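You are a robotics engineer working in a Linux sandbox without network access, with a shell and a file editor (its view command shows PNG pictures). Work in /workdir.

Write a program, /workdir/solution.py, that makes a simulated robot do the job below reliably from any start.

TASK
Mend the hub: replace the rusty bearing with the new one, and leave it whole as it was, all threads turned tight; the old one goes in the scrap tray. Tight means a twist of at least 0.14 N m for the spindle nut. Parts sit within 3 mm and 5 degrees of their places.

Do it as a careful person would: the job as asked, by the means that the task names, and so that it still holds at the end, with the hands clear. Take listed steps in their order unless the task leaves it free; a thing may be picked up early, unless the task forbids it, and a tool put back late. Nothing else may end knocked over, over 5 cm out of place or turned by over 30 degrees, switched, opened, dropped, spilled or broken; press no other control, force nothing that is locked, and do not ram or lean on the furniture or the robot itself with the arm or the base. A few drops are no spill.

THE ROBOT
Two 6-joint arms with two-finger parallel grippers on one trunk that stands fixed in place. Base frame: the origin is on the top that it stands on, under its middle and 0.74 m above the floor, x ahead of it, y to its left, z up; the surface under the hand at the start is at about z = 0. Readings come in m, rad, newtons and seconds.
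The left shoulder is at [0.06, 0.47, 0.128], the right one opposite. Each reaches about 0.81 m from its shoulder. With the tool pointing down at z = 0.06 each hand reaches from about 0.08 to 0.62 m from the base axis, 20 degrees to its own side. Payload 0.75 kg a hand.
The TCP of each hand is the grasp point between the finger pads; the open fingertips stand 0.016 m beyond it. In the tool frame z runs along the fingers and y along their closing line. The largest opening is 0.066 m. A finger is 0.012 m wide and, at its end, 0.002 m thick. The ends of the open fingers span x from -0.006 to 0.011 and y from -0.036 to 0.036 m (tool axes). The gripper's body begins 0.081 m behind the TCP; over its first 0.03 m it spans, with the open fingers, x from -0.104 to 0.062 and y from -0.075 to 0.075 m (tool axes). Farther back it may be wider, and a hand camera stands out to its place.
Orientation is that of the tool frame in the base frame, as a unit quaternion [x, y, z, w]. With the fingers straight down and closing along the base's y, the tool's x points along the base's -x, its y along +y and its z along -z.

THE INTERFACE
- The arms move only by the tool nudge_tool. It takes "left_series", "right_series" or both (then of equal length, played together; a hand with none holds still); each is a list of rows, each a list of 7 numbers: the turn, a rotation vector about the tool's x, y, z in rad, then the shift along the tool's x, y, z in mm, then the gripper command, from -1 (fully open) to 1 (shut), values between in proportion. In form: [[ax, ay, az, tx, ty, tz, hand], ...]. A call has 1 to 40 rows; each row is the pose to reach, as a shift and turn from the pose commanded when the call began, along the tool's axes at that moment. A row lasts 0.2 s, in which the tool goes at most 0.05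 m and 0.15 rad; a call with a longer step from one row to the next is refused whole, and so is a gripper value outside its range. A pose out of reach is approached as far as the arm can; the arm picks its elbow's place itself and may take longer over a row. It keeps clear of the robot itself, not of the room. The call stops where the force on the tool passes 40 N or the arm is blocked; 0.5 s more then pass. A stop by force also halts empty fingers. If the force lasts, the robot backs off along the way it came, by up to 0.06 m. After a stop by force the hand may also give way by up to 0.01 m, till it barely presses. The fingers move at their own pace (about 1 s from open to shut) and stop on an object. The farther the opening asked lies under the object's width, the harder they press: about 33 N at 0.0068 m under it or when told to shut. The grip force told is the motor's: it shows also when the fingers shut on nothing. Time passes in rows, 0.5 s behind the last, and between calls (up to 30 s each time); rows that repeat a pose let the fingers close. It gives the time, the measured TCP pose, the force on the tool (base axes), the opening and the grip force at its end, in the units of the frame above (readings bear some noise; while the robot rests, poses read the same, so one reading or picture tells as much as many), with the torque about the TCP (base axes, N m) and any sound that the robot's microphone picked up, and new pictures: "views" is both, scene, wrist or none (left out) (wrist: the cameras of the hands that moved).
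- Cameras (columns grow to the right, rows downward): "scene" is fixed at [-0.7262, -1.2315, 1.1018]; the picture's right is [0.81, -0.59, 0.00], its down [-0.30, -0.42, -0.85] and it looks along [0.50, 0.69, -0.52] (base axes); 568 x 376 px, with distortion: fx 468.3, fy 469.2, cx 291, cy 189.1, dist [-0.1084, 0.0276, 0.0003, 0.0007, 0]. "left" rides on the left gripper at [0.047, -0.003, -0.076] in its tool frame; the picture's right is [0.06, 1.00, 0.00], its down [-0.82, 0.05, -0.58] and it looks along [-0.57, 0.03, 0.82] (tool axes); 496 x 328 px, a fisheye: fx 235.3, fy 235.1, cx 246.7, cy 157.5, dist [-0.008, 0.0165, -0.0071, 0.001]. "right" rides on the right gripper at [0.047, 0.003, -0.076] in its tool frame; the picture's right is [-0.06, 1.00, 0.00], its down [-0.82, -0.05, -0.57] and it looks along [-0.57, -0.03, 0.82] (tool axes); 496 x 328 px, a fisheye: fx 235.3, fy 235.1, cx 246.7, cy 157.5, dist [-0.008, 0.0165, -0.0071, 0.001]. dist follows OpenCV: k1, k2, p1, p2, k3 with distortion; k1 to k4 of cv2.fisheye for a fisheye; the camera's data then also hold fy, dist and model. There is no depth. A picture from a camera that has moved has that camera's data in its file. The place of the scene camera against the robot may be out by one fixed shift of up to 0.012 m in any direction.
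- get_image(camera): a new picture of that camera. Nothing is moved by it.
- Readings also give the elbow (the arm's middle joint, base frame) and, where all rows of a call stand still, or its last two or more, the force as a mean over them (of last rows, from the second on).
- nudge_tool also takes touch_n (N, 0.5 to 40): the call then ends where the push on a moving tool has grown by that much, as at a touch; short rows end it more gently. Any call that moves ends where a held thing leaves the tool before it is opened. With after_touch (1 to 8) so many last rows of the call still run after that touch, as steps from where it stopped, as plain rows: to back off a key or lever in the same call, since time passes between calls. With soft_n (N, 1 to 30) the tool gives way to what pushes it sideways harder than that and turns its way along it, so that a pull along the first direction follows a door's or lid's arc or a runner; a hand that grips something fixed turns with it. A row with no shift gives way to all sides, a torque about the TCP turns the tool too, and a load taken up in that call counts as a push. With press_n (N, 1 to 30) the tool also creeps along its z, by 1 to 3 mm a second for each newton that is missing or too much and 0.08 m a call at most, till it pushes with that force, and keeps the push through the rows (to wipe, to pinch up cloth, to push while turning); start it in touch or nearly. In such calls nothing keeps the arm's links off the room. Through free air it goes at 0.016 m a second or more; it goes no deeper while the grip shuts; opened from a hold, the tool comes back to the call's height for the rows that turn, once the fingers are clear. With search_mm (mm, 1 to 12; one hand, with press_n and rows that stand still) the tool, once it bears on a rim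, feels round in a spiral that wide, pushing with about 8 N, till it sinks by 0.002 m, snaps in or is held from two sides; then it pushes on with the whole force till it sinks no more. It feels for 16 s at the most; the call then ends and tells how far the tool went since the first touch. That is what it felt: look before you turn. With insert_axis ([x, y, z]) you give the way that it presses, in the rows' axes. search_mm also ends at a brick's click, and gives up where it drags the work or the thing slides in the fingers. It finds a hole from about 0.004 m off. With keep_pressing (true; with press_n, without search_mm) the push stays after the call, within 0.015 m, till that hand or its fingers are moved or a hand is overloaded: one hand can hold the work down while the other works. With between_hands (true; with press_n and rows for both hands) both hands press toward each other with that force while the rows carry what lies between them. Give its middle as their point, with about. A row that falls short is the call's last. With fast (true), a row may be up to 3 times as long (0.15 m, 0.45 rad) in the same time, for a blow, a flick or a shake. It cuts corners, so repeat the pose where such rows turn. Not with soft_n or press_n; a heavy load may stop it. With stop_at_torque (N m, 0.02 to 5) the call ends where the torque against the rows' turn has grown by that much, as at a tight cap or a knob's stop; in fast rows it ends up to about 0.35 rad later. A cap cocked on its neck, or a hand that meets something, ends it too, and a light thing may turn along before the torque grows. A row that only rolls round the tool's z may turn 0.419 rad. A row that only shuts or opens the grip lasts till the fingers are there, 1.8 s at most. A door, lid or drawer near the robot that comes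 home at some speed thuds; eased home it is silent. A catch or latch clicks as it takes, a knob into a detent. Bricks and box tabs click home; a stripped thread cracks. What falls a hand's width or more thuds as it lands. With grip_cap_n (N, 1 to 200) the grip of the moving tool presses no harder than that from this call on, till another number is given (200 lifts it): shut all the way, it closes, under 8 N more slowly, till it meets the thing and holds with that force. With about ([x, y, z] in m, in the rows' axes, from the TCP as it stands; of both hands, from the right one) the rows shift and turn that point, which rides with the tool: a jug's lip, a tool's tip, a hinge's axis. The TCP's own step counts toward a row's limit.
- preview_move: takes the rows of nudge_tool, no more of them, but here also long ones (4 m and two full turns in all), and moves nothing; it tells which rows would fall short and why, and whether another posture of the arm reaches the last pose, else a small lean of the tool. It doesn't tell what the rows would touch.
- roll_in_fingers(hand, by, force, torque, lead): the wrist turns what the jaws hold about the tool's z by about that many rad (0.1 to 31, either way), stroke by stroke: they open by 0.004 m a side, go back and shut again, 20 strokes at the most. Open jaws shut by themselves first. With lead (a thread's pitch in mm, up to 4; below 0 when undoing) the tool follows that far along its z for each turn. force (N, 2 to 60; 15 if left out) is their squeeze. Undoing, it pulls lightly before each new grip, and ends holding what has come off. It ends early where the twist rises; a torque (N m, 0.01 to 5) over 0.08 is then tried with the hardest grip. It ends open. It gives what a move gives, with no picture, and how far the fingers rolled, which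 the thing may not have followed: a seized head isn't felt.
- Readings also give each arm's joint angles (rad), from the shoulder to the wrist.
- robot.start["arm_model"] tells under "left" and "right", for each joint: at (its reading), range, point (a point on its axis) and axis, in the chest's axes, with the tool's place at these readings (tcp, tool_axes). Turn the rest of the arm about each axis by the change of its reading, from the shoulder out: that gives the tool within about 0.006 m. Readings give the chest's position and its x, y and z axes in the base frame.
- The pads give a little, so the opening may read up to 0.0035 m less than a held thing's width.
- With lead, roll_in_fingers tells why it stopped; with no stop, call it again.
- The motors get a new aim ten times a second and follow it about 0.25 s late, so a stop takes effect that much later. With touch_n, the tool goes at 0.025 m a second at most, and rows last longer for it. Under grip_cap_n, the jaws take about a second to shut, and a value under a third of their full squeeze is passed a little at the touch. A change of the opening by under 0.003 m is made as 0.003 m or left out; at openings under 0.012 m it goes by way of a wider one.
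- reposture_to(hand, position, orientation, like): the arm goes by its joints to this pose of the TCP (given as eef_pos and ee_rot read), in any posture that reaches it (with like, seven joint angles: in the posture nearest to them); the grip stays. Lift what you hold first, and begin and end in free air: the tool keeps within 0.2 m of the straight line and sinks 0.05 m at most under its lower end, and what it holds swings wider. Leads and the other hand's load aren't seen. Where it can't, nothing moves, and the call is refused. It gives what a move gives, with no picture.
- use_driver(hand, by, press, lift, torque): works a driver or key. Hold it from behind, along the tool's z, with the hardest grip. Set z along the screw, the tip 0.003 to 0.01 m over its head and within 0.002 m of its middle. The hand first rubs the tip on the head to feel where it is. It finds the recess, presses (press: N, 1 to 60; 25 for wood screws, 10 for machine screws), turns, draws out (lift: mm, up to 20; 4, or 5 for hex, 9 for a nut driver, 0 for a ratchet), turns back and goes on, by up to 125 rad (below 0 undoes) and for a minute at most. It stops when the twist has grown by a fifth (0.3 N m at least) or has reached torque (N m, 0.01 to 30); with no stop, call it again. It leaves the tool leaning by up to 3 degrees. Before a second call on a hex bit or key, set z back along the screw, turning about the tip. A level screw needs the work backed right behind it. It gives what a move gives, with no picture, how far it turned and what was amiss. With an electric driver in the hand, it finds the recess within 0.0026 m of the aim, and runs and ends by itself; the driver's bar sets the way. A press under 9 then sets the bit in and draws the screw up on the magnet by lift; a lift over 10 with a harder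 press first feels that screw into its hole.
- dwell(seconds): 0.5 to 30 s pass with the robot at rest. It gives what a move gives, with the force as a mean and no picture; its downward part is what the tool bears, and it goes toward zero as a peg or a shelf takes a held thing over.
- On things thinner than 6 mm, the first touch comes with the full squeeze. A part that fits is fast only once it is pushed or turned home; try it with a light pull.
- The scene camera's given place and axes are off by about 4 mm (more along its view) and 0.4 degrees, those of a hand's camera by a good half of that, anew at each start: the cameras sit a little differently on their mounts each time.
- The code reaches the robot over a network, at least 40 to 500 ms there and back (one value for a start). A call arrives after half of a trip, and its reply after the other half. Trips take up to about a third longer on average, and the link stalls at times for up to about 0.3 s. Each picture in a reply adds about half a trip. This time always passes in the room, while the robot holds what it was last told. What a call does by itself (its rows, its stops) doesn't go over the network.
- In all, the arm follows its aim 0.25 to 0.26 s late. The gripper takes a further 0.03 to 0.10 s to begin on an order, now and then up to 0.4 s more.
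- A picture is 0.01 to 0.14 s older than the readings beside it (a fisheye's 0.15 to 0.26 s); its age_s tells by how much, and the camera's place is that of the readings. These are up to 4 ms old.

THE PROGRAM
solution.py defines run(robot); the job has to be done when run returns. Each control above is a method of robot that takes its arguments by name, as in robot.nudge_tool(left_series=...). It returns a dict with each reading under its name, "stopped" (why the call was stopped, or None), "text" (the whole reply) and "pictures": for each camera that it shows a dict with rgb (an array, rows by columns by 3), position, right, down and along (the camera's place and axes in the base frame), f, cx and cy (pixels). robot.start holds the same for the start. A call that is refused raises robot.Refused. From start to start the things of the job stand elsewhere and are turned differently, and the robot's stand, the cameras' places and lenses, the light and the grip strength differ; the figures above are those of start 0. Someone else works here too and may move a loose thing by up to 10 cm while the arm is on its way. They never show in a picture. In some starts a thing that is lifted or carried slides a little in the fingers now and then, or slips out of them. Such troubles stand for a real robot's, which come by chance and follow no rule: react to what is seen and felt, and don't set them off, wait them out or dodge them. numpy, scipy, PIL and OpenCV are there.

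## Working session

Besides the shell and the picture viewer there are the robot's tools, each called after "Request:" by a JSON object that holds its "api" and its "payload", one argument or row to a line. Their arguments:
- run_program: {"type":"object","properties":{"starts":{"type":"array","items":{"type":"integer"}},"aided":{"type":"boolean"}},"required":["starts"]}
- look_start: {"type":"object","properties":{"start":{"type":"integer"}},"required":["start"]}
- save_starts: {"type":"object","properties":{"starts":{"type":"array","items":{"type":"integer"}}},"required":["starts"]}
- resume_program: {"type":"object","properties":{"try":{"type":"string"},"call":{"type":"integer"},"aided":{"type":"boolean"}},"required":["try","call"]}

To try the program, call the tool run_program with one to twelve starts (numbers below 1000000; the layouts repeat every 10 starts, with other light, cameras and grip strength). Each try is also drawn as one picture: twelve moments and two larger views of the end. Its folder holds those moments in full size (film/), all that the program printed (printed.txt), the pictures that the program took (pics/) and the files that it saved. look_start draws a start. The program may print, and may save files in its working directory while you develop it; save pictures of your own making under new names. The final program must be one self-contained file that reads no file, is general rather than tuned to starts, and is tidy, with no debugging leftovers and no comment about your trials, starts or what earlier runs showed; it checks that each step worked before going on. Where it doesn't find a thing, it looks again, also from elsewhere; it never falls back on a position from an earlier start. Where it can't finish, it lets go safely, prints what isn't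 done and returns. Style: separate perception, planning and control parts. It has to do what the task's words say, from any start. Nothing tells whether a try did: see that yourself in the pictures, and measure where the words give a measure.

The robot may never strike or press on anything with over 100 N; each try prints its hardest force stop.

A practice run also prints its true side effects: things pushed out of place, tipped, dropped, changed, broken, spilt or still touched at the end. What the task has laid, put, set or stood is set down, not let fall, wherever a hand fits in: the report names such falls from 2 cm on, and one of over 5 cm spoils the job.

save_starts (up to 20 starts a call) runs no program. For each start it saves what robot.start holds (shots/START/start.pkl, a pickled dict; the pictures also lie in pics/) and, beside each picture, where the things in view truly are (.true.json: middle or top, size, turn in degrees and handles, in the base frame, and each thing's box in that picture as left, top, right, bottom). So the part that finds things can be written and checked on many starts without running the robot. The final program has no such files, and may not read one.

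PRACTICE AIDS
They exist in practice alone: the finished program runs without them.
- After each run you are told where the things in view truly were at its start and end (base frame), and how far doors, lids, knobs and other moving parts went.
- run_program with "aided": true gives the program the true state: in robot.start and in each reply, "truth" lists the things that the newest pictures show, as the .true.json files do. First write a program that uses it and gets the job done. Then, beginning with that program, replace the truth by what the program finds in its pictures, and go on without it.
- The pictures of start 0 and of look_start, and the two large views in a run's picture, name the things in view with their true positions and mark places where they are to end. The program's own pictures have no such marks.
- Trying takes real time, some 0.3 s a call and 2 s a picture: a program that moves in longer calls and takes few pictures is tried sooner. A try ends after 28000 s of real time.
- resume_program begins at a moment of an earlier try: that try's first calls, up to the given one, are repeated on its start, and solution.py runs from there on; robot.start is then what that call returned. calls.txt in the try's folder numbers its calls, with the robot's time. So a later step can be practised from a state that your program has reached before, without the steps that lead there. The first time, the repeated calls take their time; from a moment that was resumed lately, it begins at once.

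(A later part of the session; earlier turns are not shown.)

```bash
cd /workdir && cat src/41_fit.py src/42_hub.py
```

```text
TIGHT = 0.42
THREAD_TOP = 0.119
PITCH = 0.0015
NUT_OPENING = 0.045


def grip_nut(hand, foot, yaw):
    foot = hand.bench.axis + np.clip(foot, NUT.seat, THREAD_TOP) * UP
    hand.settle(Pose(foot + (NUT.grip + FINGER_REACH) * UP, hand_axes(yaw)), 0.0016)
    hand.grip(NUT, Pose(foot, turn((yaw + np.pi / 2) * UP)))


def go_back(hand, angle):
    """Open on the nut and turn back for the next stroke."""
    hand.load = None
    hand.jaws(NUT_OPENING)
    hand.roll(angle)


def unscrew(hand):
    """Undo the nut by half turns, till it follows a light pull."""
    shape = with_tubes(NUT.shape, [*SPINDLE_TUBES, (0.0226, 0.026, 0.072, 0.112)], NUT.seat)
    hand.set_jaws(FULL_OPENING)
    hand.travel(hand.over_spindle(0.145), 0.002)
    nut = fit(hand.look(), shape, hand.bench.places[NUT], 0.004, 0.008)
    if nut.score < SEEN:
        raise Trouble("the nut is not to be seen")
    foot = NUT.seat if nut.place[2] < NUT.seat + 0.003 else nut.place[2]
    yaw = squared(NUT, steadied(nut), hand.chain.facing(nut.place) - np.pi / 2)
    hand.set_jaws(NUT_OPENING)
    hand.move(Pose(hand.pose.place, hand_axes(yaw)))
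    for _ in range(24):
        grip_nut(hand, foot, yaw)
        hand.roll(np.pi)
        foot += PITCH / 2
        if foot > THREAD_TOP - 0.0025 and hand.comes_free():
            return
        go_back(hand, -np.pi)
    raise Trouble("the nut does not come off")


def tighten(hand):
    """Turn on in small steps; True once the twist is well above what counts as tight."""
    start = hand.pose.place
    for step in range(30):
        hand.roll(-0.015)
        if apart(hand.pose.place, start) > 0.003 or step > 8 and hand.torque[2] < 0.17:
            return False
        if hand.torque[2] > TIGHT:
            return True
    return False


def screw_on(hand):
    """Run the nut down by half turns till the twist rises, then tighten it from a fresh grip."""
    first = hand.chain.facing(hand.bench.axis) + np.pi / 2
    hand.bring_over(SPINDLE_TOP + 0.006, first)
    hand.slide_down(THREAD_TOP)
    for stroke in range(1, 22):
        running = hand.roll(-np.pi, 0.4 if stroke < 9 else 0.05, stop_at_torque=0.17) and hand.torque[2] < 0.2
        yaw = hand.chain.unwound(hand.pose)
        back = first - yaw - wrap(first - yaw, np.pi / 3)
        go_back(hand, back)
        grip_nut(hand, THREAD_TOP - stroke * PITCH / 2, yaw + back)
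        if not running and tighten(hand):
            hand.let_go()
            return
        if stroke < 4:
            hand.lead(hand.aim.shifted(-0.002 * UP), 0.002)
    raise Trouble("the nut does not get tight")


def press_on(hand):
    """Set the cap on the hub and press till it snaps in."""
    hand.bring_over(SPINDLE_TOP + 0.006)
    hand.slide_down(CAP.seat + 0.004, 0.014)
    for _ in range(18):
        if "snap" in hand.heard or not hand.lead(hand.aim.shifted(-0.002 * UP), 0.002):
            break
    if "snap" not in hand.heard:
        raise Trouble("the cap does not snap in")
    hand.let_go()


def spin_hub(hand, angle):
    """Turn the hub on its bearings, by its barrel."""
    hand.settle(hand.over_spindle(HUB.seat + HUB.height - 0.009), 0.001, 0.01)
    hand.jaws(0.0)
    hand.roll(angle, 0.03)
    hand.ease()
    hand.jaws(FULL_OPENING)


def hook_on(hand):
    """Hang the washer's low side over the spindle's tip and draw it across: flat, it would tip in the fingers."""
    axis, yaw = hand.bench.axis, hand.chain.facing(hand.bench.axis)

    def over(out, height):
        return hand.load.hand_over(axis + out * heading(yaw) + (SPINDLE_TOP + height) * UP, yaw, -0.2)

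    hand.travel(over(-0.0025, 0.008), 0.002)
    hand.gauge()
    hand.settle(over(-0.0025, 0.004), 0.0006)
    for out, height in ((-0.002, -0.004), (0.002, -0.008), (0.0, -0.012)):
        hand.lead(over(out, height), 0.002)


def slide_on(hand):
    """Put a ring over the spindle and lower it to its seat."""
    part = hand.load.part
    if part is WASHER:
        hook_on(hand)
    else:
        hand.bring_over(SPINDLE_TOP + 0.007)
    if part is FRESH:
        hand.settle(hand.load.hand_over(hand.bench.axis + 0.068 * UP, hand_yaw(hand.aim.axes)), 0.0006, 0.008)
    if part is OUTER:
        hand.slide_down(HUB.seat + HUB.height - part.grip)
    else:
        hand.slide_down(part.seat)
    hand.let_go(0.005 if part in (WASHER, OUTER) else 0.016)


class HubCarrier:
    """Both hands on opposite studs of the hub, which is too heavy for one."""

    def __init__(self, hands, bench):
        self.hands, self.bench = hands, bench
        self.seen = self.homes = self.grips = None
        self.closed = []

    def places(self):
        return np.array([hand.pose.place for hand in self.hands])

    def foot(self):
        return (self.places() - self.grips).mean(axis=0)

    def holding(self):
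        return [hand for hand in self.closed if abs(hand.opening - HUB.width) < 0.004]

    def check_hold(self):
        if self.holding() != self.hands:
            raise Trouble("a stud of the hub is not in the fingers")

    def sight(self, hand, guess, angle, close):
        """Bring a hand high or close over its stud, and look at the hub."""
        above, opening, radius, spin = (0.03, STUD_OPENING, 0.005, 0.12) if close else (0.075, FULL_OPENING, 0.02, 0.8)
        hand.set_jaws(opening)
        hand.settle(stud_grasp(hand, guess, angle).shifted(above * UP), 0.002)
        hub = fit_hub(hand.look(), guess, radius, 0.003 + 0.4 * radius, spin=spin)
        if hub.score < SEEN:
            raise Trouble("the hub is not where it was")
        return hand.levelled(hub) if hub.tilt < 0.04 else hub

    def approach(self):
        """Bring the hands over opposite studs; gives the poses in which to grip them."""
        left, right = self.hands
        stand_by(left, right)
        hub = self.sight(left, self.bench.places[HUB], self.bench.hub_plan.angle, False)
        angle = stud_near(hub, self.bench.hub_plan.angle)
        rough = {left: hub, right: self.sight(right, steadied(hub), angle, False)}
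        self.seen = {hand: self.sight(hand, rough[hand], angle, True) for hand in self.hands}
        return [stud_grasp(hand, self.seen[hand], angle) for hand in self.hands]

    def grip(self):
        """Take the studs at their roots. Where the hands were over the spindle is kept for putting the hub back."""
        goals = self.approach()
        for hand, goal in zip(self.hands, goals):
            hand.settle(goal.shifted(0.004 * UP), 0.001, 0.01)
            hand.jaws(HUB.width + 0.006)
            hand.lower(goal.place[2] - 0.012, 0.003)
            hand.ease()
        self.closed = self.hands
        for hand in self.hands:
            hand.jaws(0.0)
            hand.anchor()
        middles = np.array([at_height((goals[0].place + goals[1].place) / 2, goal.place[2]) for goal in goals])
        if self.bench.threaded(HUB):
            self.homes = middles - at_height(self.bench.axis, self.bench.places[HUB].place[2])
        self.grips = self.homes + self.places() - middles
        self.check_hold()

    def gauge(self):
        """Look how far the studs have slid in the fingers, and allow for it; True if the hub still hangs well."""
        foot, scores, deep = self.foot(), [], True
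        for hand, grip in zip(self.hands, self.grips):
            hub = fit_hub(hand.look(), replace(self.seen[hand], place=foot), 0.008, 0.012, 0.15, spin=0.15)
            pad = hub.local(Pose(hand.pose.apply(PAD))).place[2]
            scores.append(hub.score)
            if hub.score > SEEN and pad > HUB.grip + 0.002:
                grip[2] = pad - (hand.pose.axes @ PAD)[2]
                deep &= pad < STUD_TOP - 0.007
        return deep and max(scores) > 0.7 * SEEN

    def move(self, *stages, step=0.008):
        """Lead both hands through their places, without pulling the hub between them."""
        for _ in range(3):
            gaps = np.array(stages) - self.places()
            line = unit(at_height(self.places()[0] - self.places()[1], 0.0))
            gaps -= ((gaps[:, 0] - gaps[:, 1]) @ line)[:, None, None] * np.outer([0.5, -0.5], line)
            goals = [{hand: hand.aim.shifted(gap) for hand, gap in zip(self.hands, pair)} for pair in gaps]
            arrived = lead_through(goals, step)
            self.check_hold()
            if arrived:
                return
            passed = np.linalg.norm(np.array(stages) - self.places(), axis=(1, 2)).argmin()
            stages, step = stages[passed:], step / 2
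        raise Trouble("the hands were stopped with the hub")

    def carry(self, *feet, step=0.008):
        self.move(*(self.grips + foot for foot in feet), step=step)

    def way_to(self, spot):
        """The hub's foot from high over the spindle to low over a spot on the bench."""
        axis, away = self.bench.axis, at_height(spot, 0.0) - self.bench.axis
        return [axis + HUB_HIGH * UP, axis + min(0.09, norm(away)) * unit(away) + HUB_HIGH * UP,
                axis + away + HUB_LOW * UP]

    def lift(self, *rises):
        """Raise the hub where it stands, and make sure of the hold before it goes any farther."""
        start = self.places()
        for rise in rises:
            self.move(start + rise * UP)
        if not self.gauge():
            raise Trouble("the hub has slid in the fingers")

    def put_down(self, depth):
        """Lower the hub till it is borne."""
        borne = lower_together(self.hands, depth, 0.004)
        lead_together({hand: hand.aim.shifted(-0.004 * UP) for hand in self.hands}, 0.004)
        self.check_hold()
        return borne

    def release(self, hands):
        self.closed = []
        ease_together(hands)
        for hand in hands:
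            hand.jaws(STUD_OPENING)
        for hand in hands:
            hand.move(hand.pose.shifted(0.06 * UP), 0.01)

    def set_down(self, way):
        """Carry the hub along a way that ends over its waiting place, and stand it there."""
        bench, spot = self.bench, self.bench.hub_plan.spot
        self.carry(*way, spot + 0.03 * UP, step=0.012)
        self.carry(spot + 0.02 * UP)
        if not self.put_down(0.06) or self.foot()[2] > 0.012:
            bench.bad_spots.append(spot)
            bench.hub_plan = bench.hub_parking(self.hands, angles=[bench.hub_plan.angle])
            raise Trouble("the hub does not come to stand")
        bench.set_hub(at_height(self.foot(), 0.0))
        self.release(self.hands)

    def to_bench(self):
        """Lift the hub off the spindle and stand it on its waiting place."""
        self.grip()
        self.lift(0.01, 0.025, 0.055)
        self.set_down(self.way_to(self.bench.hub_plan.spot))

    def thread_outer(self):
        """Circle the hub on its way down, so that the outer bearing in it finds the spindle's tip."""
        axis, top = self.bench.axis, SPINDLE_TOP - (OUTER.seat - HUB.seat) + 0.002
        circles = [axis + 0.003 * heading(k * np.pi / 3) + (top - 0.0007 * k) * UP for k in range(17)]
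        self.carry(*circles, at_height(axis, circles[-1][2]), step=0.0016)
        self.carry(at_height(axis, circles[-1][2] - 0.004))

    def to_spindle(self):
        """Carry the hub from the bench over the spindle, and let it down to its seat."""
        bench = self.bench
        self.grip()
        self.lift(0.012, 0.025)
        self.carry(*self.way_to(bench.places[HUB].place)[::-1], step=0.012)
        for height in (SPINDLE_TOP + 0.008, 0.1):
            self.carry(bench.axis + height * UP)
        self.gauge()
        for height in (0.095, 0.085, 0.079):
            self.carry(bench.axis + height * UP)
        self.thread_outer()
        for k in range(5):
            self.put_down(self.foot()[2] - HUB.seat + 0.03)
            if self.foot()[2] < HUB.seat + 0.005:
                bench.set_hub(bench.seat(HUB).place)
                self.release(self.hands)
                return
            for _ in range(2):
                self.carry(at_height(bench.axis + 0.003 * heading(k * np.pi / 2), self.foot()[2] + 0.006))
        raise Trouble("the hub does not go down")

    def let_down(self):
        """Lower the hub with whichever hands still have it, and let go. High in the air, both first take it aside."""
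        bench, holding = self.bench, self.holding()
        if not holding:
            return
        foot = np.mean([hand.pose.place - self.grips[self.hands.index(hand)] for hand in holding], axis=0)
        on_spindle = apart(foot, bench.axis) < 0.012 and foot[2] < SPINDLE_TOP
        if len(holding) == 1:
            holding[0].partner.clear()
        elif not on_spindle and (foot[2] > 0.04 or apart(foot, bench.places[HUB].place) > 0.02):
            rest = self.way_to(bench.hub_plan.spot)[1 + (apart(foot, bench.axis) > 0.07):]
            self.set_down([at_height(foot, max(foot[2], rest[0][2])), *rest])
            return
        bench.set_hub(bench.seat(HUB).place if on_spindle else at_height(foot, 0.0))
        for hand in holding:
            hand.anchor()
        for _ in range(2):
            if self.holding():
                lower_together(holding, holding[0].pose.place[2] - 0.03, 0.004)
        self.release(holding)
```

```bash
cd /workdir && cat src/43_scout.py src/50_job.py
```

```text
class Scout:
    """Moves the hands' cameras about to learn where things are."""

    def __init__(self, hands, bench):
        self.hands, self.bench = hands, bench
        self.earlier = []

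    def nearest(self, place):
        return min(self.hands, key=lambda hand: apart(hand.chain.shoulder, place))

    def hand_for(self, place):
        """The hand that does the fine work on the spindle, if it reaches a place; else the other."""
        near = self.nearest(self.bench.axis)
        return near if apart(near.chain.shoulder, place) < 0.535 else self.nearest(place)

    def find_hub(self):
        lead_together({hand: Pose(at_height(hand.pose.place, max(hand.pose.place[2], 0.32)), hand.pose.axes)
                       for hand in self.hands}, 0.03)
        stand_by(*self.hands)
        for x, y in ((0.15, 0.06), (0.25, 0.1), (0.15, 0.22)):
            for hand in self.hands:
                hand.move(leaning(hand, [x, hand.outward * y, 0.32]))
                hub = find_capped_hub(hand.look())
                if hub.score > SEEN:
                    self.bench.places[HUB] = hand.levelled(hub)
                stand_by(hand)
                if hub.score > SEEN:
                    return
        raise Trouble("the hub is not to be seen")

    def calibrate_on_hub(self, hand, goal):
        """Learn a hand's errors at a pose over the capped hub; the first look of all fixes the spindle's axis."""
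        bench = self.bench
        for count in range(4):
            hand.settle(goal, 0.002)
            guess = Pose(at_height(bench.places[HUB].place, HUB.seat))
            hub = fit_hub(hand.look(), guess, 0.025, 0.015, 0.2, capped=True)
            if hub.score < SEEN:
                raise Trouble(f"the {hand.side} camera does not make out the hub")
            if bench.axis is None:
                bench.axis = at_height(hand.levelled(hub).place, 0.0)
            bench.places[HUB] = Pose(bench.seat(HUB).place, turn(hub.yaw * UP))
            hand.calibrate(hub, bench.seat(HUB).place)
            if count and hub.score > SURE and hub.tilt < 0.02:
                break

    def calibrate_on_fixture(self, hand):
        hand.set_jaws(FULL_OPENING)
        for radius, lean in ((0.015, 0.12), (0.004, 0.04)):
            hand.travel(hand.over_spindle(SPINDLE_TOP + 0.02))
            fixture = fit_fixture(hand.look(), Pose(self.bench.axis), radius, radius, lean)
            if fixture.score < SEEN:
                raise Trouble(f"the {hand.side} camera does not make out the spindle")
            hand.calibrate(fixture, self.bench.axis)

    def survey(self):
        """Four views of the whole bench from above."""
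        axis, views = self.bench.axis, []
        stand_by(*self.hands)
        for hand in self.hands:
            hand.move(leaning(hand, [axis[0], axis[1] / 2 + hand.outward * 0.11, 0.32]))
            views.append(hand.look())
            stand_by(hand)
            views.append(hand.look())
        return views

    def remember(self):
        """Keep how the bench looks, to tell later where a part has fallen."""
        self.earlier = [looks_of(view) for view in self.survey()]

    def map_bench(self):
        """Find the bare wood, the tray and the new bearing."""
        bench, views = self.bench, self.survey()
        tray = find_tray(views)
        if tray.score < 0.6 and bench.tray is None:
            raise Trouble("the scrap tray is not to be seen")
        bench.free, bench.tray = free_wood(views, bench.axis), tray if tray.score >= 0.6 else bench.tray
        fresh = best_of(find_upright(views, FRESH, bench.open_to(FRESH)))
        if fresh.score > SEEN:
            bench.places[FRESH] = fresh
        else:
            self.locate(FRESH)
        for part in filter(bench.on_bench, bench.places):
            bench.free |= cells_round(bench.places[part].place, part.radius + 0.015) & ~tray_cells(bench.tray)
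        self.earlier = [looks_of(view) for view in views]

    def examine(self, part, guesses, radius, depth):
        """Look closely from two sides; the best of the guesses that is not some other part."""
        bench, top = self.bench, max(part.span(guess)[1] for guess in guesses)
        place = at_height(np.mean([part.middle(guess) for guess in guesses], axis=0), top)
        hand, views = self.hand_for(place), []
        hand.set_jaws(FULL_OPENING)
        for goal in bench.planner().viewpoints(hand, place):
            hand.travel(goal, 0.004)
            views.append(hand.look())
        if not views:
            raise Trouble("there is no room to look")
        pose = fit_twice(views, part, guesses, radius, depth)
        for other, known in bench.places.items():
            alike = other.shape is part.shape or bench.on_bench(other) and other is not HUB
            if alike and norm(part.middle(pose) - other.middle(known)) < other.radius:
                return best_of([])
        return pose

    def examine_at(self, part, place):
        guesses = [pose for tilt in part.rests for pose in part.poses(place, tilt)]
        return self.examine(part, guesses, max(0.02, 0.6 * part.radius), 0.012)

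    def see_seat(self, hand, part):
        """Look closely for a part in its place on the spindle."""
        hand.set_jaws(FULL_OPENING)
        hand.travel(hand.over_spindle(max(SPINDLE_TOP, part.seat + part.height) + 0.02), 0.003)
        shape = with_tubes(part.shape, SPINDLE_TUBES, part.seat)
        return fit(hand.look(), shape, self.bench.seat(part), 0.003, 0.006, 0.03)

    def spindle_looks(self, part):
        heights = np.arange(part.seat, SPINDLE_TOP + 0.006, 0.01)
        tilts = [0.0] if part is HUB else np.arange(0.0, 0.9, 0.2)
        perched = [pose for z in heights for tilt in tilts for pose in part.poses(self.bench.axis + z * UP, tilt)]
        yield partial(self.examine, part, perched, 0.01, 0.005)
        yield partial(self.see_seat, self.nearest(self.bench.axis), part)

    def bench_looks(self, part):
        views, allowed = self.survey(), self.bench.open_to(part)
        standing = [pose.place for pose in find_upright(views, part, allowed)]
        for view in views:
            for post in self.bench.small_posts():
                view.hide_post(*post)
        for place in find_changes(self.earlier, views, part, allowed)[:4] + standing[:3]:
            yield partial(self.examine_at, part, place)

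    def flange_looks(self, part):
        for angle in np.arange(np.pi / 4, 2 * np.pi, np.pi / 2) if HUB in self.bench.places else []:
            yield partial(self.examine_at, part, self.bench.places[HUB].apply(0.046 * heading(angle) + FLANGE_TOP * UP))

    def locate(self, part):
        """Find a part that is not where it was thought to be: near there, on the spindle, the bench or the hub."""
        bench, best = self.bench, best_of([])
        last = bench.places.pop(part, None)
        expected = last is not None and apart(part.middle(last), bench.axis) < 0.015
        searches = [self.spindle_looks(part), self.bench_looks(part)][::1 if expected else -1]
        if last is not None and not expected:
            searches.insert(0, [partial(self.examine_at, part, at_height(part.middle(last), part.span(last)[0]))])
        belief = partial(bench.belief, part, last=last)
        for look in chain(*searches, self.flange_looks(part)):
            with suppress(Trouble):
                best = max(best, look(), key=belief)
            if belief(best) > SURE:
                break
        if best.score < SEEN:
            raise Trouble(f"the {part.name} is not to be seen")
        bench.places[part] = steadied(best)
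        if bench.seated(part):
            bench.places[part].place = bench.seat(part).place

    def confirm(self, hand, part):
        """Make sure that a part sits in its place on the spindle."""
        bench = self.bench
        bench.places[part] = self.see_seat(hand, part)
        if bench.places[part].score < SEEN or not bench.seated(part):
            self.locate(part)
        if not bench.seated(part):
            raise Trouble(f"the {part.name} is not in its place")
        bench.places[part] = bench.seat(part)

    def see_tray(self, hand):
        """Look at the tray from above, and note if it has been moved; gives the view."""
        bench = self.bench
        hand.travel(grasp_over(bench.tray.place, 0.17, hand.chain.facing(bench.tray.place)), 0.01)
        view = hand.look()
        tray = find_tray([view])
        if 0.7 < tray.score < 1.4 and apart(tray.place, bench.tray.place) > 0.025:
            bench.tray = tray
        return view


# --------------------------------------------------------------------- job

TRIES = 8


class Job:
    """Strip the hub, change the bearing, and build it up again. Each step can be taken again after a mishap."""

    def __init__(self, robot):
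        self.bench = Bench()
        self.hands = [Hand(robot, side, self.bench) for side in ("left", "right")]
        self.hands[0].partner, self.hands[1].partner = self.hands[::-1]
        self.scout = Scout(self.hands, self.bench)
        self.carrier = HubCarrier(self.hands, self.bench)
        self.first_yaw = None

    @property
    def near(self):
        return self.scout.nearest(self.bench.axis)

    def steps(self):
        """What is to be done, in order: in words, as a call, and the part that it handles."""
        def each(words, step, *parts):
            return [(words.format(part.name), partial(step, part), part) for part in parts]

        room = [("look over the bench", self.scout.map_bench, None), ("make room for the hub", self.make_room, FRESH)]
        return [("find the hub", self.take_stock, None), *room, ("sight the spindle", self.sight_hub, None),
                *each("take off the {}", self.stow, CAP, NUT, WASHER), *room,
                ("lift off the hub", self.remove_hub, HUB), ("sight the bare spindle", self.sight_fixture, None),
                *each("take off the {}", self.stow, SPACER), ("scrap the rusty bearing", self.scrap, RUSTY),
                *each("fit the {}", self.mount, FRESH, SPACER), ("put back the hub", self.refit_hub, HUB),
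                *each("fit the {}", self.mount, OUTER, WASHER, NUT, CAP),
                ("turn the hub as it stood", self.turn_back, None)]

    def attempt(self, step, part):
        for count in range(TRIES):
            try:
                if count:
                    self.recover(part)
                return step()
            except Trouble as trouble:
                print(f"Mishap: {trouble}.")
        raise Trouble("no more tries")

    def recover(self, part):
        """Free the hands, and find out what has become of the part."""
        if not self.free_hands() and part:
            self.scout.locate(part)
        if part is HUB and not self.bench.on_bench(OUTER):
            self.check_outer()

    def check_outer(self):
        """If the outer bearing has come out of the hub, put it on the bench."""
        bench, hub = self.bench, self.bench.places[HUB]
        bench.set_hub(hub.place)
        with suppress(Trouble):
            self.scout.locate(OUTER)
            inside = OUTER.middle(hub.local(bench.places[OUTER]))
            if inside[2] > HUB.height or norm(inside[:2]) > OUTER.radius:
                self.attempt(partial(self.stow, OUTER), OUTER)
        bench.set_hub(hub.place)

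    def free_hands(self):
        """Put down what is held; True if it was parked."""
        self.carrier.let_down()
        return any([hand.clear() for hand in self.hands])

    def stop(self):
        """Put down whatever is held, if need be just where it is, and take the hands away."""
        for action in (self.free_hands, self.carrier.let_down, *(hand.give_up for hand in self.hands)):
            with suppress(Trouble):
                action()
        stand_by(*self.hands)

    def take_stock(self):
        self.scout.find_hub()
        for hand in self.hands:
            above = at_height(self.bench.places[HUB].place, 0.2) + [0, hand.outward * 0.04, 0]
            self.scout.calibrate_on_hub(hand, leaning(hand, above))
            stand_by(hand)
        for part in (RUSTY, SPACER, OUTER, WASHER, NUT, CAP):
            self.bench.places[part] = self.bench.seat(part)

    def make_room(self):
        """Choose the hub's waiting place; move the new bearing if a much better one is under it."""
        bench = self.bench
        bench.hub_plan, cleared = bench.hub_parking(self.hands), bench.hub_parking(self.hands, without=[FRESH])
        if cleared.cost < bench.hub_plan.cost - 0.25:
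            bench.hub_plan = cleared
            hand = self.scout.nearest(bench.places[FRESH].place)
            hand.take(FRESH)
            hand.park()

    def sight_hub(self):
        self.near.travel(self.near.over_spindle(0.165), 0.003)
        self.scout.calibrate_on_hub(self.near, self.near.over_spindle(0.165))
        if self.first_yaw is None:
            self.first_yaw = self.bench.places[HUB].yaw

    def turn_back(self):
        for _ in range(4):
            self.sight_hub()
            angle = wrap(self.first_yaw - self.bench.places[HUB].yaw, HUB.shape.period)
            if abs(angle) < 0.035:
                return
            spin_hub(self.near, angle)
        raise Trouble("the hub does not turn")

    def sight_fixture(self):
        for hand in (self.near.partner, self.near):
            self.scout.calibrate_on_fixture(hand)

    def stow(self, part):
        """Get a part to stand upright on the bench."""
        for _ in range(5):
            if self.bench.on_bench(part) and self.bench.places[part].tilt < ASKEW:
                return
            hand = self.scout.hand_for(self.bench.places[part].place)
            hand.take(part)
            hand.park()
        raise Trouble(f"the {part.name} does not come to stand upright")

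    def fetch(self, part):
        """Get a part upright into the hand that is to fit it, if need be by way of the bench."""
        for _ in range(4):
            place, steady = self.bench.places[part].place, self.bench.on_bench(part) or self.bench.seated(part)
            hand = self.scout.nearest(place) if part is FRESH else self.scout.hand_for(place)
            hand.take(part)
            fitter = hand if part is FRESH else self.near
            if steady and hand is fitter and abs(hand.load.lean) < ASKEW:
                return hand
            hand.park(*{fitter} - {hand})
        raise Trouble(f"the {part.name} does not come to stand upright")

    def scrap(self):
        bench = self.bench
        hand = self.scout.nearest(bench.tray.place)
        if not bench.in_tray(RUSTY):
            if not bench.threaded(RUSTY) and self.scout.nearest(bench.places[RUSTY].place) is not hand:
                hand.partner.take(RUSTY)
                hand.partner.park(hand)
            hand.take(RUSTY)
            self.scout.see_tray(hand)
            hand.set_down(bench.tray.place + TRAY_FLOOR * UP)
        hand.set_jaws(FULL_OPENING)
        bench.places[RUSTY] = fit_part(self.scout.see_tray(hand), RUSTY, bench.places[RUSTY], 0.015, 0.012)
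        if bench.places[RUSTY].score < SEEN or not bench.in_tray(RUSTY):
            raise Trouble("the rusty bearing is not in the tray")

    def mount(self, part):
        """Fit a small part, unless it has come with the hub, and check it."""
        hand = self.near
        if part is not OUTER or not self.bench.seated(part):
            hand = self.fetch(part)
            {NUT: screw_on, CAP: press_on}.get(part, slide_on)(hand)
        self.scout.confirm(hand, part)

    def remove_hub(self):
        if not self.bench.on_bench(HUB):
            self.carrier.to_bench()
        self.scout.remember()

    def refit_hub(self):
        if not self.bench.seated(HUB):
            self.carrier.to_spindle()
        self.scout.remember()


def run(robot):
    job = Job(robot)
    steps = job.steps()
    for index, (_, step, part) in enumerate(steps):
        try:
            job.attempt(step, part)
        except Trouble:
            print("Not done:", "; ".join(words for words, _, _ in steps[index:]))
            break
    job.stop()
```

```bash
cd /workdir && ls runs | tail -30 && cat dev/exp.py && cat dev/build.py
```

```text
058_start27
058_start28
058_start29
058_start30
058_start31
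058_start32
059_start24
060_start33
060_start34
060_start35
060_start36
060_start37
060_start38
060_start39
060_start40
060_start41
060_start42
061_start35
061_start38
061_start39
063_start29
063_start39
063_start43
063_start44
063_start45
063_start46
063_start47
063_start48
063_start51
063_start52
"""exp.py RUN STEP FILE : program = src + trace + FILE (defines exp(job)); job state from step STEP, arms re-read from robot.start"""
import sys,glob,base64,zlib
src=''.join(open(f).read() for f in sorted(glob.glob('/workdir/src/*.py'))); a=sys.argv[1:]
resume=base64.b64encode(zlib.compress(open(f'/workdir/runs/{a[0]}/state_{int(a[1]):02d}.pkl','rb').read())).decode()
src+=open('/workdir/dev/trace.py').read()+f'\nRESUME={resume!r}\nLAST=99\n'+open(a[2]).read()+'''
def truth(*words,cam='scene'):
    p=D.spy.get_image(camera=cam)
    for t in p.get('truth',[]):
        if 'centre' in t and any(w in t['name'] for w in words): both('   T',t['name'],t['centre'],'tilt',t['tilt'],'yaw',t['yaw'])
def run(robot):
    D.spy=Spy(robot)
    first,D.calls,job=_U(io.BytesIO(zlib.decompress(base64.b64decode(RESUME)))).load()
    D.job=job
    for a in job.hands:
        a.read(robot.start); a.anchor(); a.jaw=1.0 if robot.start[a.side+'_grasp_force']>10 else float(np.clip(1-2*a.opening/FULL_OPENING,-1,1))
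    try: exp(job)
    except Exception: both('=== CRASH',traceback.format_exc())
'''
open('/workdir/solution.py','w').write(src); compile(src,'s','exec')
"""build.py [final | dev [LAST] | resume RUN STEP [LAST]]"""
import sys,glob,base64,zlib,re
src=''.join(open(f).read() for f in sorted(glob.glob('/workdir/src/*.py'))); a=sys.argv[1:]
if a[0]!='final':
    resume=None; last=int(a[1]) if a[0]=='dev' and len(a)>1 else int(a[3]) if len(a)>3 else 99
    if a[0]=='resume':
        resume=base64.b64encode(zlib.compress(open(f'/workdir/runs/{a[1]}/state_{int(a[2]):02d}.pkl','rb').read())).decode()
        print([l for l in open(f'/workdir/runs/{a[1]}/trace.txt') if l.startswith(f'=== step {a[2]} ')])
    src+=open('/workdir/dev/trace.py').read()+open('/workdir/dev/sab.py').read()+f'\nRESUME={resume!r}\nLAST={last}\n'
    import os,pickle
    sab=eval(os.environ.get('SAB','{}')); keys={}
    for s,v in sab.items():
        if s=='*': keys[s]=v; continue
        S=pickle.load(open(f'/workdir/shots/{s}/start.pkl','rb')); keys['%.3f'%S['left_eef_pos'][1]+'%.3f'%S['right_eef_pos'][2]]=v
    src+=f'SAB={keys!r}\n'
open('/workdir/solution.py','w').write(src); compile(src,'s','exec'); print('built',len(src.split('\n')),'lines')
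import dis,builtins,types
g={'__name__':'x'}; plain=''.join(open(f).read() for f in sorted(glob.glob('/workdir/src/*.py'))); code=compile(plain,'s','exec'); exec(code,g)
def walk(c):
    yield c
    for k in c.co_consts:
        if isinstance(k,types.CodeType): yield from walk(k)
used={i.argval for c in walk(code) for i in dis.get_instructions(c) if i.opname in('LOAD_GLOBAL','LOAD_NAME')}
attrs={i.argval for c in walk(code) for i in dis.get_instructions(c) if i.opname in('LOAD_ATTR','LOAD_METHOD')}
glob_={i.argval for c in walk(code) for i in dis.get_instructions(c) if i.opname=='LOAD_GLOBAL'}
print('undefined',[n for n in glob_ if n not in g and not hasattr(builtins,n)],'unused',[n for n in g if n not in used and not n.startswith('__') and n!='run'],
  [f'{k}.{n}' for k,c in g.items() if isinstance(c,type) and c.__module__=='x' for n in vars(c) if not n.startswith('__') and n not in attrs],
  'long',[i+1 for i,l in enumerate(plain.split('\n')) if len(l)>120])
```

```bash
cd /workdir && for s in 44 51 52; do echo == $s; grep -n "Mishap\|!!" runs/063_start$s/trace.txt | head -30; done
```

```text
== 44
40:  43     !! None heard: pop
513: 519 Mishap: the outer bearing is not in its place.
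673: 664     !! stopped in row 3 (left hand): it sank and bears again, or is held from two sides; the commanded pose is now the measured one the left tool went since the first touch: [-0.0015, -0.001, -0.0044]
799: 798    !! None heard: snap
== 51
68:  65     !! None heard: pop
758: 714    !! stopped in row 3 (right hand): the force on the tool passed its limit at 43 N (the readings are from after the stop); the commanded pose is now the measured one
760: 714 Mishap: the cap does not snap in.
825: 767    !! None heard: snap
== 52
41:  41     !! None heard: pop
179: 175 Mishap: the fingers do not find the washer.
779: 797    !! None heard: snap
```

```bash
cd /workdir && sed -n 440,560p runs/063_start44/trace.txt | cut -c1-200
```

```text
 444     . settle n2  r [ 276.  -134.   127.7] off[-1.4 -0.3  1.4] F[1. 2. 6.] Tz0.16 w0.0656
 445     ~ fit_hub pic 445 P([243.8 -91.8  -1.3] tilt 0.2 yaw 49 s0.62) our-stud hub d[ 3.8  0.2 -1.3] t0 y-88.0
 446     . settle n1  l [207.4 -49.3  82.3] off[ 0.9 -0.4  0.5] F[ 1. -3.  4.] Tz0.00 w0.0235
 447     ~ fit_hub pic 447 P([241.2 -90.1   0.6] tilt 0.6 yaw 46 s0.56) our-stud hub d[1.2 1.9 0.6] t0 y-88.0
 448     . settle n1  r [ 283.6 -131.5   81.1] off[ 0.6 -1.   1.3] F[1. 1. 5.] Tz0.19 w0.0245
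 449     ~ fit_hub pic 449 P([244.2 -92.3  -1.4] tilt 0.4 yaw 49 s0.51) our-stud hub d[ 4.2 -0.3 -1.4] t0 y-88.0
 451     . settle n2  l [204.8 -49.9  55.9] off[-1.1 -0.2  0. ] F[ 1. -4.  5.] Tz-0.12 w0.0235
 452     . jaws n1  l [204.6 -49.6  54.7] off[-1.3  0.1 -1.2] F[ 2. -4.  4.] Tz-0.10 w0.0167
 453       .. l [204.6 -49.9  52.7] off[-1.3 -0.2 -0.2] F[ 2. -3.  5.] Tz-0.11 w0.0167
 454       .. l [204.7 -50.2  49.9] off[-1.2 -0.5  0. ] F[-0.  0.  7.] Tz-0.09 w0.0167
 455       .. l [205.1 -51.2  50. ] off[-0.8 -1.5  3.1] F[0. 0. 9.] Tz-0.13 w0.0167
 456       .. l [205.4 -51.9  49.9] off[-0.5 -2.2  6. ] F[ 3. -4. 12.] Tz-0.16 w0.0167
 456     . lower n4 True l [205.4 -51.9  49.9] off[-0.5 -2.2  6. ] F[ 3. -4. 12.] Tz-0.16 w0.0167
 459     . settle n2  r [ 283.7 -131.    52.9] off[-0.3 -0.4 -1. ] F[1. 1. 5.] Tz0.14 w0.0245
 460     . jaws n1  r [ 283.5 -131.6   51.3] off[-0.5 -1.  -2.6] F[-2. -3.  3.] Tz-0.14 w0.0173
 461       .. r [ 283.4 -131.3   48.5] off[-0.6 -0.7 -2.4] F[ 0. -2.  5.] Tz0.23 w0.0173
 462       .. r [ 283.7 -130.9   47.2] off[-0.3 -0.3 -0.7] F[ 0. -1.  7.] Tz0.18 w0.0173
 463       .. r [ 284.5 -129.3   47.1] off[0.5 1.3 2.2] F[ 1. -2. 11.] Tz0.18 w0.0173
 463     . lower n3 True r [ 284.5 -129.3   47.1] off[0.5 1.3 2.2] F[ 1. -2. 11.] Tz0.18 w0.0173
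 465     . jaws n1  l [205.2 -51.7  50.9] off[-0.2  0.2  1. ] F[ 5. -9.  2.] Tz-0.18 w0.0109
 466     . jaws n1  r [ 284.  -128.5   47.2] off[-0.5  0.8  0.1] F[ 0.  1. -0.] Tz0.09 w0.0112
 468    > gauge
 469     W four-stud hub [0.241, -0.092, 0.057] tilt 1 yaw -89.0 was [0.24, -0.092, 0.036] -88.0
 469     W small outer bearing [0.241, -0.092, 0.079] tilt 1 yaw -84.0 was [0.24, -0.093, 0.058] -83.0
 469     ~ fit_hub pic 469 P([241.7 -90.9  21.5] tilt 1.8 yaw 43 s0.54) our-stud hub d[0.7 1.1 0.5] t1 y-89.0
 470     ~ fit_hub pic 470 P([244.7 -93.   19.6] tilt 1.7 yaw 47 s0.50) our-stud hub d[ 3.7 -1.  -2.4] t2 y-89.0
 470    < gauge True
 470    . lift n4  l [207.6 -50.3  71.4] off[  1.5   4.4 -16.3] F[ -0.   1. -14.] Tz0.09 w0.0112 r [ 283.1 -129.8   69.1] off[ -5.9  -2.1 -13.5] F[ -4.   1. -16.] Tz-0.02 w0.0112
 471    . carry n1  l [106.1  88.7 194.9] off[  3.9   2.  -12. ] F[  6. -16.  -5.] Tz-0.15 w0.0109 r [183.5  16.6 192.7] off[-4.6 -0.  -9.6] F[ -6. -12. -10.] Tz0.03 w0.0112
 472    . carry n1  l [104.   89.9 184.8] off[ 2.9  2.1 -9.7] F[ 4. -6. -3.] Tz-0.21 w0.0112 r [180.8  16.6 179.8] off[ -4.6   0.7 -10.5] F[-1.  7.  1.] Tz0.10 w0.0112
 473    . carry n1  l [104.1  89.6 154.4] off[ 2.   1.8 -5.9] F[ 3. -5. -1.] Tz-0.23 w0.0112 r [179.3  14.6 150.1] off[-6.3 -0.4 -9.2] F[-2.  5.  0.] Tz0.10 w0.0112
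 473    > gauge
 474     W four-stud hub [0.139, 0.05, 0.138] tilt 2 yaw -87.0 was [0.241, -0.092, 0.057] -89.0
 474     W small outer bearing [0.14, 0.048, 0.16] tilt 2 yaw -82.0 was [0.241, -0.092, 0.079] -84.0
 474     ~ fit_hub pic 474 P([139.4  52.7 102.1] tilt 2.8 yaw 48 s0.48) our-stud hub d[0.4 2.7 0.1] t2 y-87.0
 475     ~ fit_hub pic 475 P([139.3  52.1 102.5] tilt 2.0 yaw 49 s0.47) our-stud hub d[0.3 2.1 1.5] t2 y-87.0
 475    < gauge True
 476    . carry n1  l [104.9  90.  146.6] off[ 2.   2.  -4.8] F[ 2. -4. -1.] Tz-0.16 w0.0112 r [180.3  15.1 142.9] off[ -6.9  -1.1 -10.1] F[-3.  4. -1.] Tz0.12 w0.0112
 477    . carry n1  l [105.2  90.6 135.5] off[ 2.4  2.7 -4.9] F[ 4. -4.  1.] Tz-0.19 w0.0109 r [180.9  15.8 132.1] off[ -7.1  -1.  -11.7] F[-3.  2. -1.] Tz0.19 w0.0112
 478    . carry n1  l [105.3  90.5 129.8] off[ 2.8  3.3 -4.6] F[ 5. -3. -0.] Tz-0.14 w0.0109 r [181.2  15.6 126.9] off[ -6.9  -1.1 -12.6] F[-3.  4. -1.] Tz0.22 w0.0112
 478    > thread_outer
 480     . carry n2  l [103.9  88.7 112.4] off[ 2.   1.9 -7.6] F[  4. -13.  -8.] Tz-0.18 w0.0109 r [180.6  14.9 111.9] off[ -7.4  -1.8 -14.2] F[ -7.  -8. -10.] Tz-0.16 w0.0112
 481     . carry n1  l [104.9  89.9 111.7] off[ 2.1  1.9 -7.2] F[  4. -17.  -6.] Tz-0.21 w0.0109 r [181.1  15.5 111.6] off[ -7.4  -2.  -12.2] F[ -8. -10.  -6.] Tz0.13 w0.0112
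 481    > put_down 0.05199
 482       .. l [105.6  90.1 109.3] off[ 2.8  2.1 -5.6] F[ 2. -2. -0.] Tz-0.21 w0.0109 r [182.4  16.1 109.4] off[ -6.1  -1.4 -10.4] F[-2.  2. -2.] Tz0.11 w0.0112
 483       .. l [105.7  89.8 105.9] off[ 2.9  1.8 -5. ] F[ 2. -4. -0.] Tz-0.19 w0.0109 r [182.3  16.1 105.5] off[ -6.2  -1.4 -10.3] F[-2.  3. -2.] Tz0.18 w0.0112
 484       .. l [106.   90.1 101.6] off[ 3.2  2.1 -5.3] F[ 3. -5.  0.] Tz-0.28 w0.0109 r [182.4  16.  101.6] off[ -6.1  -1.5 -10.2] F[-1.  5. -1.] Tz0.13 w0.0112
 485       .. l [105.9  90.   98.3] off[ 3.1  2.  -4.6] F[ 3. -5.  0.] Tz-0.23 w0.0109 r [182.7  16.3  98.1] off[-5.8 -1.2 -9.7] F[-2.  4. -0.] Tz0.18 w0.0112
 486       .. l [105.7  90.   94.7] off[ 2.9  2.  -4.2] F[ 3. -6. -0.] Tz-0.24 w0.0109 r [182.3  15.8  94.7] off[-6.2 -1.7 -9.1] F[-2.  5. -2.] Tz0.14 w0.0112
 487       .. l [106.   89.8  90.9] off[ 3.2  1.8 -4. ] F[ 3. -3.  3.] Tz-0.17 w0.0109 r [182.6  15.9  91. ] off[-5.9 -1.6 -8.8] F[-2.  2.  1.] Tz0.28 w0.0112
 488       .. l [105.5  88.7  90.9] off[ 2.7  0.7 -0. ] F[ 2. -0.  9.] Tz-0.13 w0.0109 r [183.8  16.8  90.8] off[-4.7 -0.7 -5. ] F[-0.  2.  4.] Tz0.24 w0.0112
 489       .. l [104.8  87.6  91.2] off[ 2.  -0.4  4.3] F[ 0.  3. 14.] Tz-0.09 w0.0109 r [185.2  18.   89.8] off[-3.3  0.5 -2. ] F[-2. -1.  8.] Tz0.27 w0.0112
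 489    < put_down True
 491    . jaws n1  l [104.7  87.6  91. ] off[-0.1  0.  -0.2] F[-1.  4. -2.] Tz0.12 w0.0241
 492    . jaws n1  r [186.8  17.2  89.3] off[ 1.6 -0.8 -0.5] F[ 1. -2. -2.] Tz-0.05 w0.0241
 494   > remember
 494    > survey
 498     W four-stud hub [0.141, 0.05, 0.076] tilt 0 yaw -83.0 was [0.139, 0.05, 0.138] -87.0
 498     W small outer bearing [0.141, 0.051, 0.119] tilt 1 yaw -90.0 was [0.14, 0.048, 0.16] -82.0
 504    < survey (   )
=== step 16 after call 504 fit the outer bearing
 504  > mount outer bearing
 504   > confirm left outer bearing
 504    > see_seat left outer bearing
 508     . settle n1  l [139.7  48.  162.9] off[-0.6 -2.1  2.9] F[  3. -15.   2.] Tz-0.02 w0.0660
 509     ~ fit pic 509 P([142.7  48.8  90.6] tilt 0.1 yaw -0 s0.31) uter bearing d[  1.7  -2.2 -20.4] t1 y-90.0
 509    < see_seat P([142.7  48.8  90.6] tilt 0.1 yaw -0 s0.31)
 509    > locate outer bearing
 509     > examine outer bearing (P([139.8  52.6  90. ] tilt 0.0 yaw 0 s0.00) P([138.2  52.6  93.6] til 0.01 0.005
 513      . settle n1  l [132.8  31.7 209.3] off[ 0.2 -0.1  1. ] F[  3. -18.   6.] Tz0.00 w0.0660
 518      . settle n1  l [147.5  74.3 208. ] off[ 0.5  0.9 -0.3] F[  3. -15.   5.] Tz0.02 w0.0660
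 519      ~ fit_twice pic 519 P([141.   53.1 110.4] tilt 0.4 yaw 0 s0.64) uter bearing d[ 0.   2.1 -0.6] t1 y-90.0
 519     < examine P([141.   53.1 110.4] tilt 0.4 yaw 0 s0.64)
 519 Mishap: the outer bearing is not in its place.
 519  > recover outer bearing
 521   > locate outer bearing
 521    > examine outer bearing (P([139.8  52.6  90. ] tilt 0.0 yaw 0 s0.00) P([138.2  52.6  93.6] til 0.01 0.005
 525     . settle n1  l [132.   30.7 209. ] off[-0.6 -1.1  0.7] F[ 0. -4.  5.] Tz0.03 w0.0660
 530     . settle n1  l [147.8  73.5 208. ] off[ 0.8  0.1 -0.3] F[  3. -16.   5.] Tz-0.01 w0.0660
 531     ~ fit_twice pic 531 P([141.2  52.8 109.8] tilt 0.2 yaw 0 s0.63) uter bearing d[ 0.2  1.8 -1.2] t1 y-90.0
 531    < examine P([141.2  52.8 109.8] tilt 0.2 yaw 0 s0.63)
 531  > mount outer bearing
 531   > fetch outer bearing
 531    > take outer bearing
 531     > reach_for outer bearing
 531      > grasp left outer bearing P([141.2  52.8 109.8] tilt 0.0 yaw 0 s0.63) 0.0562 ()
 531      < grasp (-0.06919 0)
 533      . settle n2  l [143.4  51.3 187. ] off[-0.3 -1.3  0.2] F[ 1. -5.  6.] Tz0.02 w0.0660
 534      ~ fit pic 534 P([139.9  53.5 111.9] tilt 0.2 yaw 0 s0.61) uter bearing d[-1.1  2.5  0.9] t1 y-90.0
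 536      . settle n2  l [142.9  52.7 154.6] off[ 0.2 -0.9  0.3] F[ 1. -3.  4.] Tz0.01 w0.0558
 537      ~ fit pic 537 P([140.2  53.4 112.1] tilt 0.0 yaw 0 s0.62) uter bearing d[-0.8  2.4  1.1] t1 y-90.0
 541      . settle n4  l [142.3  53.7 137.9] off[-0.6  0.5 -0.9] F[ 0. -3.  5.] Tz0.00 w0.0558
 541     < reach_for P([140.2  53.4 112.1] tilt 0.0 yaw 0 s0.62)
 542     . jaws n1  l [142.1  53.6 135.7] off[-0.8  0.4 -3.1] F[-1.  6.  1.] Tz0.00 w0.0367
 542     > draw_up
 543        .. l [142.   53.9 140.9] off[-0.1  0.3  1.2] F[ 0.  1. -8.] Tz-0.04 w0.0367
 544        .. l [141.9  54.2 144.1] off[-0.2  0.6  0.4] F[ 1.  0. -8.] Tz-0.01 w0.0367
 545        .. l [141.7  54.9 148.2] off[-0.4  1.3  0.5] F[ 0.  1. -8.] Tz-0.01 w0.0367
 546      > gauge
 547       W small outer bearing [0.14, 0.05, 0.138] tilt 8 yaw -88.0 was [0.141, 0.051, 0.119] -90.0
 547       ~ fit_held pic 547 P([138.   53.8 134. ] tilt 0.2 yaw -0 s0.41) uter bearing d[-2.   3.8  4. ] t8 y-88.0
 547    > park
 547     > set_down [280.0, 460.0, 0.0]
 552      . settle n2  l [280.2 462.5  41.7] off[-0.8 -1.   0.2] F[2. 0. 5.] Tz0.02 w0.0367
 553        .. l [280.2 462.6  37.5] off[-0.8 -0.9  0. ] F[ 3. -2.  6.] Tz0.03 w0.0367
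 554        .. l [280.6 462.4  33.5] off[-0.4 -1.1  0. ] F[ 2. -0.  6.] Tz0.00 w0.0367
 555        .. l [281.2 462.3  30.4] off[ 0.2 -1.2  0.9] F[ 2.  0. 10.] Tz0.01 w0.0367
 556        .. l [282.3 462.6  27.7] off[ 1.3 -0.9  2.2] F[ 1.  0. 15.] Tz0.04 w0.0371
 556      . lower n4 True l [282.3 462.6  27.7] off[ 1.3 -0.9  2.2] F[ 1.  0. 15.] Tz0.04 w0.0371
 556      > let_go
 558       . jaws n1  l [282.3 462.7  27.6] off[ 0.   0.1 -0.1] F[2. 1. 1.] Tz0.01 w0.0527
 559    > take outer bearing
 559     > reach_for outer bearing
 559      > grasp left outer bearing P([281.6 459.1   4.2] tilt 0.0 yaw 91 s0.00) 0.0562 ()
 559      < grasp (1.523 0)
 560      . settle n1  l [281.7 461.1  81. ] off[-0.  -0.5 -0.2] F[-1.  0. -8.] Tz0.04 w0.0660
 561      W small outer bearing [0.285, 0.462, 0.008] tilt 0 yaw 3.0 was [0.14, 0.05, 0.138] -88.0
 561      ~ fit pic 561 P([282.4 461.7  -2.9] tilt 0.1 yaw 91 s0.70) uter bearing d[-2.6 -0.3 -2.9] t0 y3.0
 563      . settle n2  l [283.8 463.7  39.5] off[ 0.8 -0.6 -0.1] F[ 3. -1.  5.] Tz0.08 w0.0558
 564      ~ fit pic 564 P([282.4 461.9  -1.2] tilt 0.2 yaw 91 s0.74) uter bearing d[-2.6 -0.1 -1.2] t0 y3.0
 568      . settle n4  l [282.1 464.6  25. ] off[-0.6  0.  -0.4] F[ 2. -0.  6.] Tz0.03 w0.0558
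```

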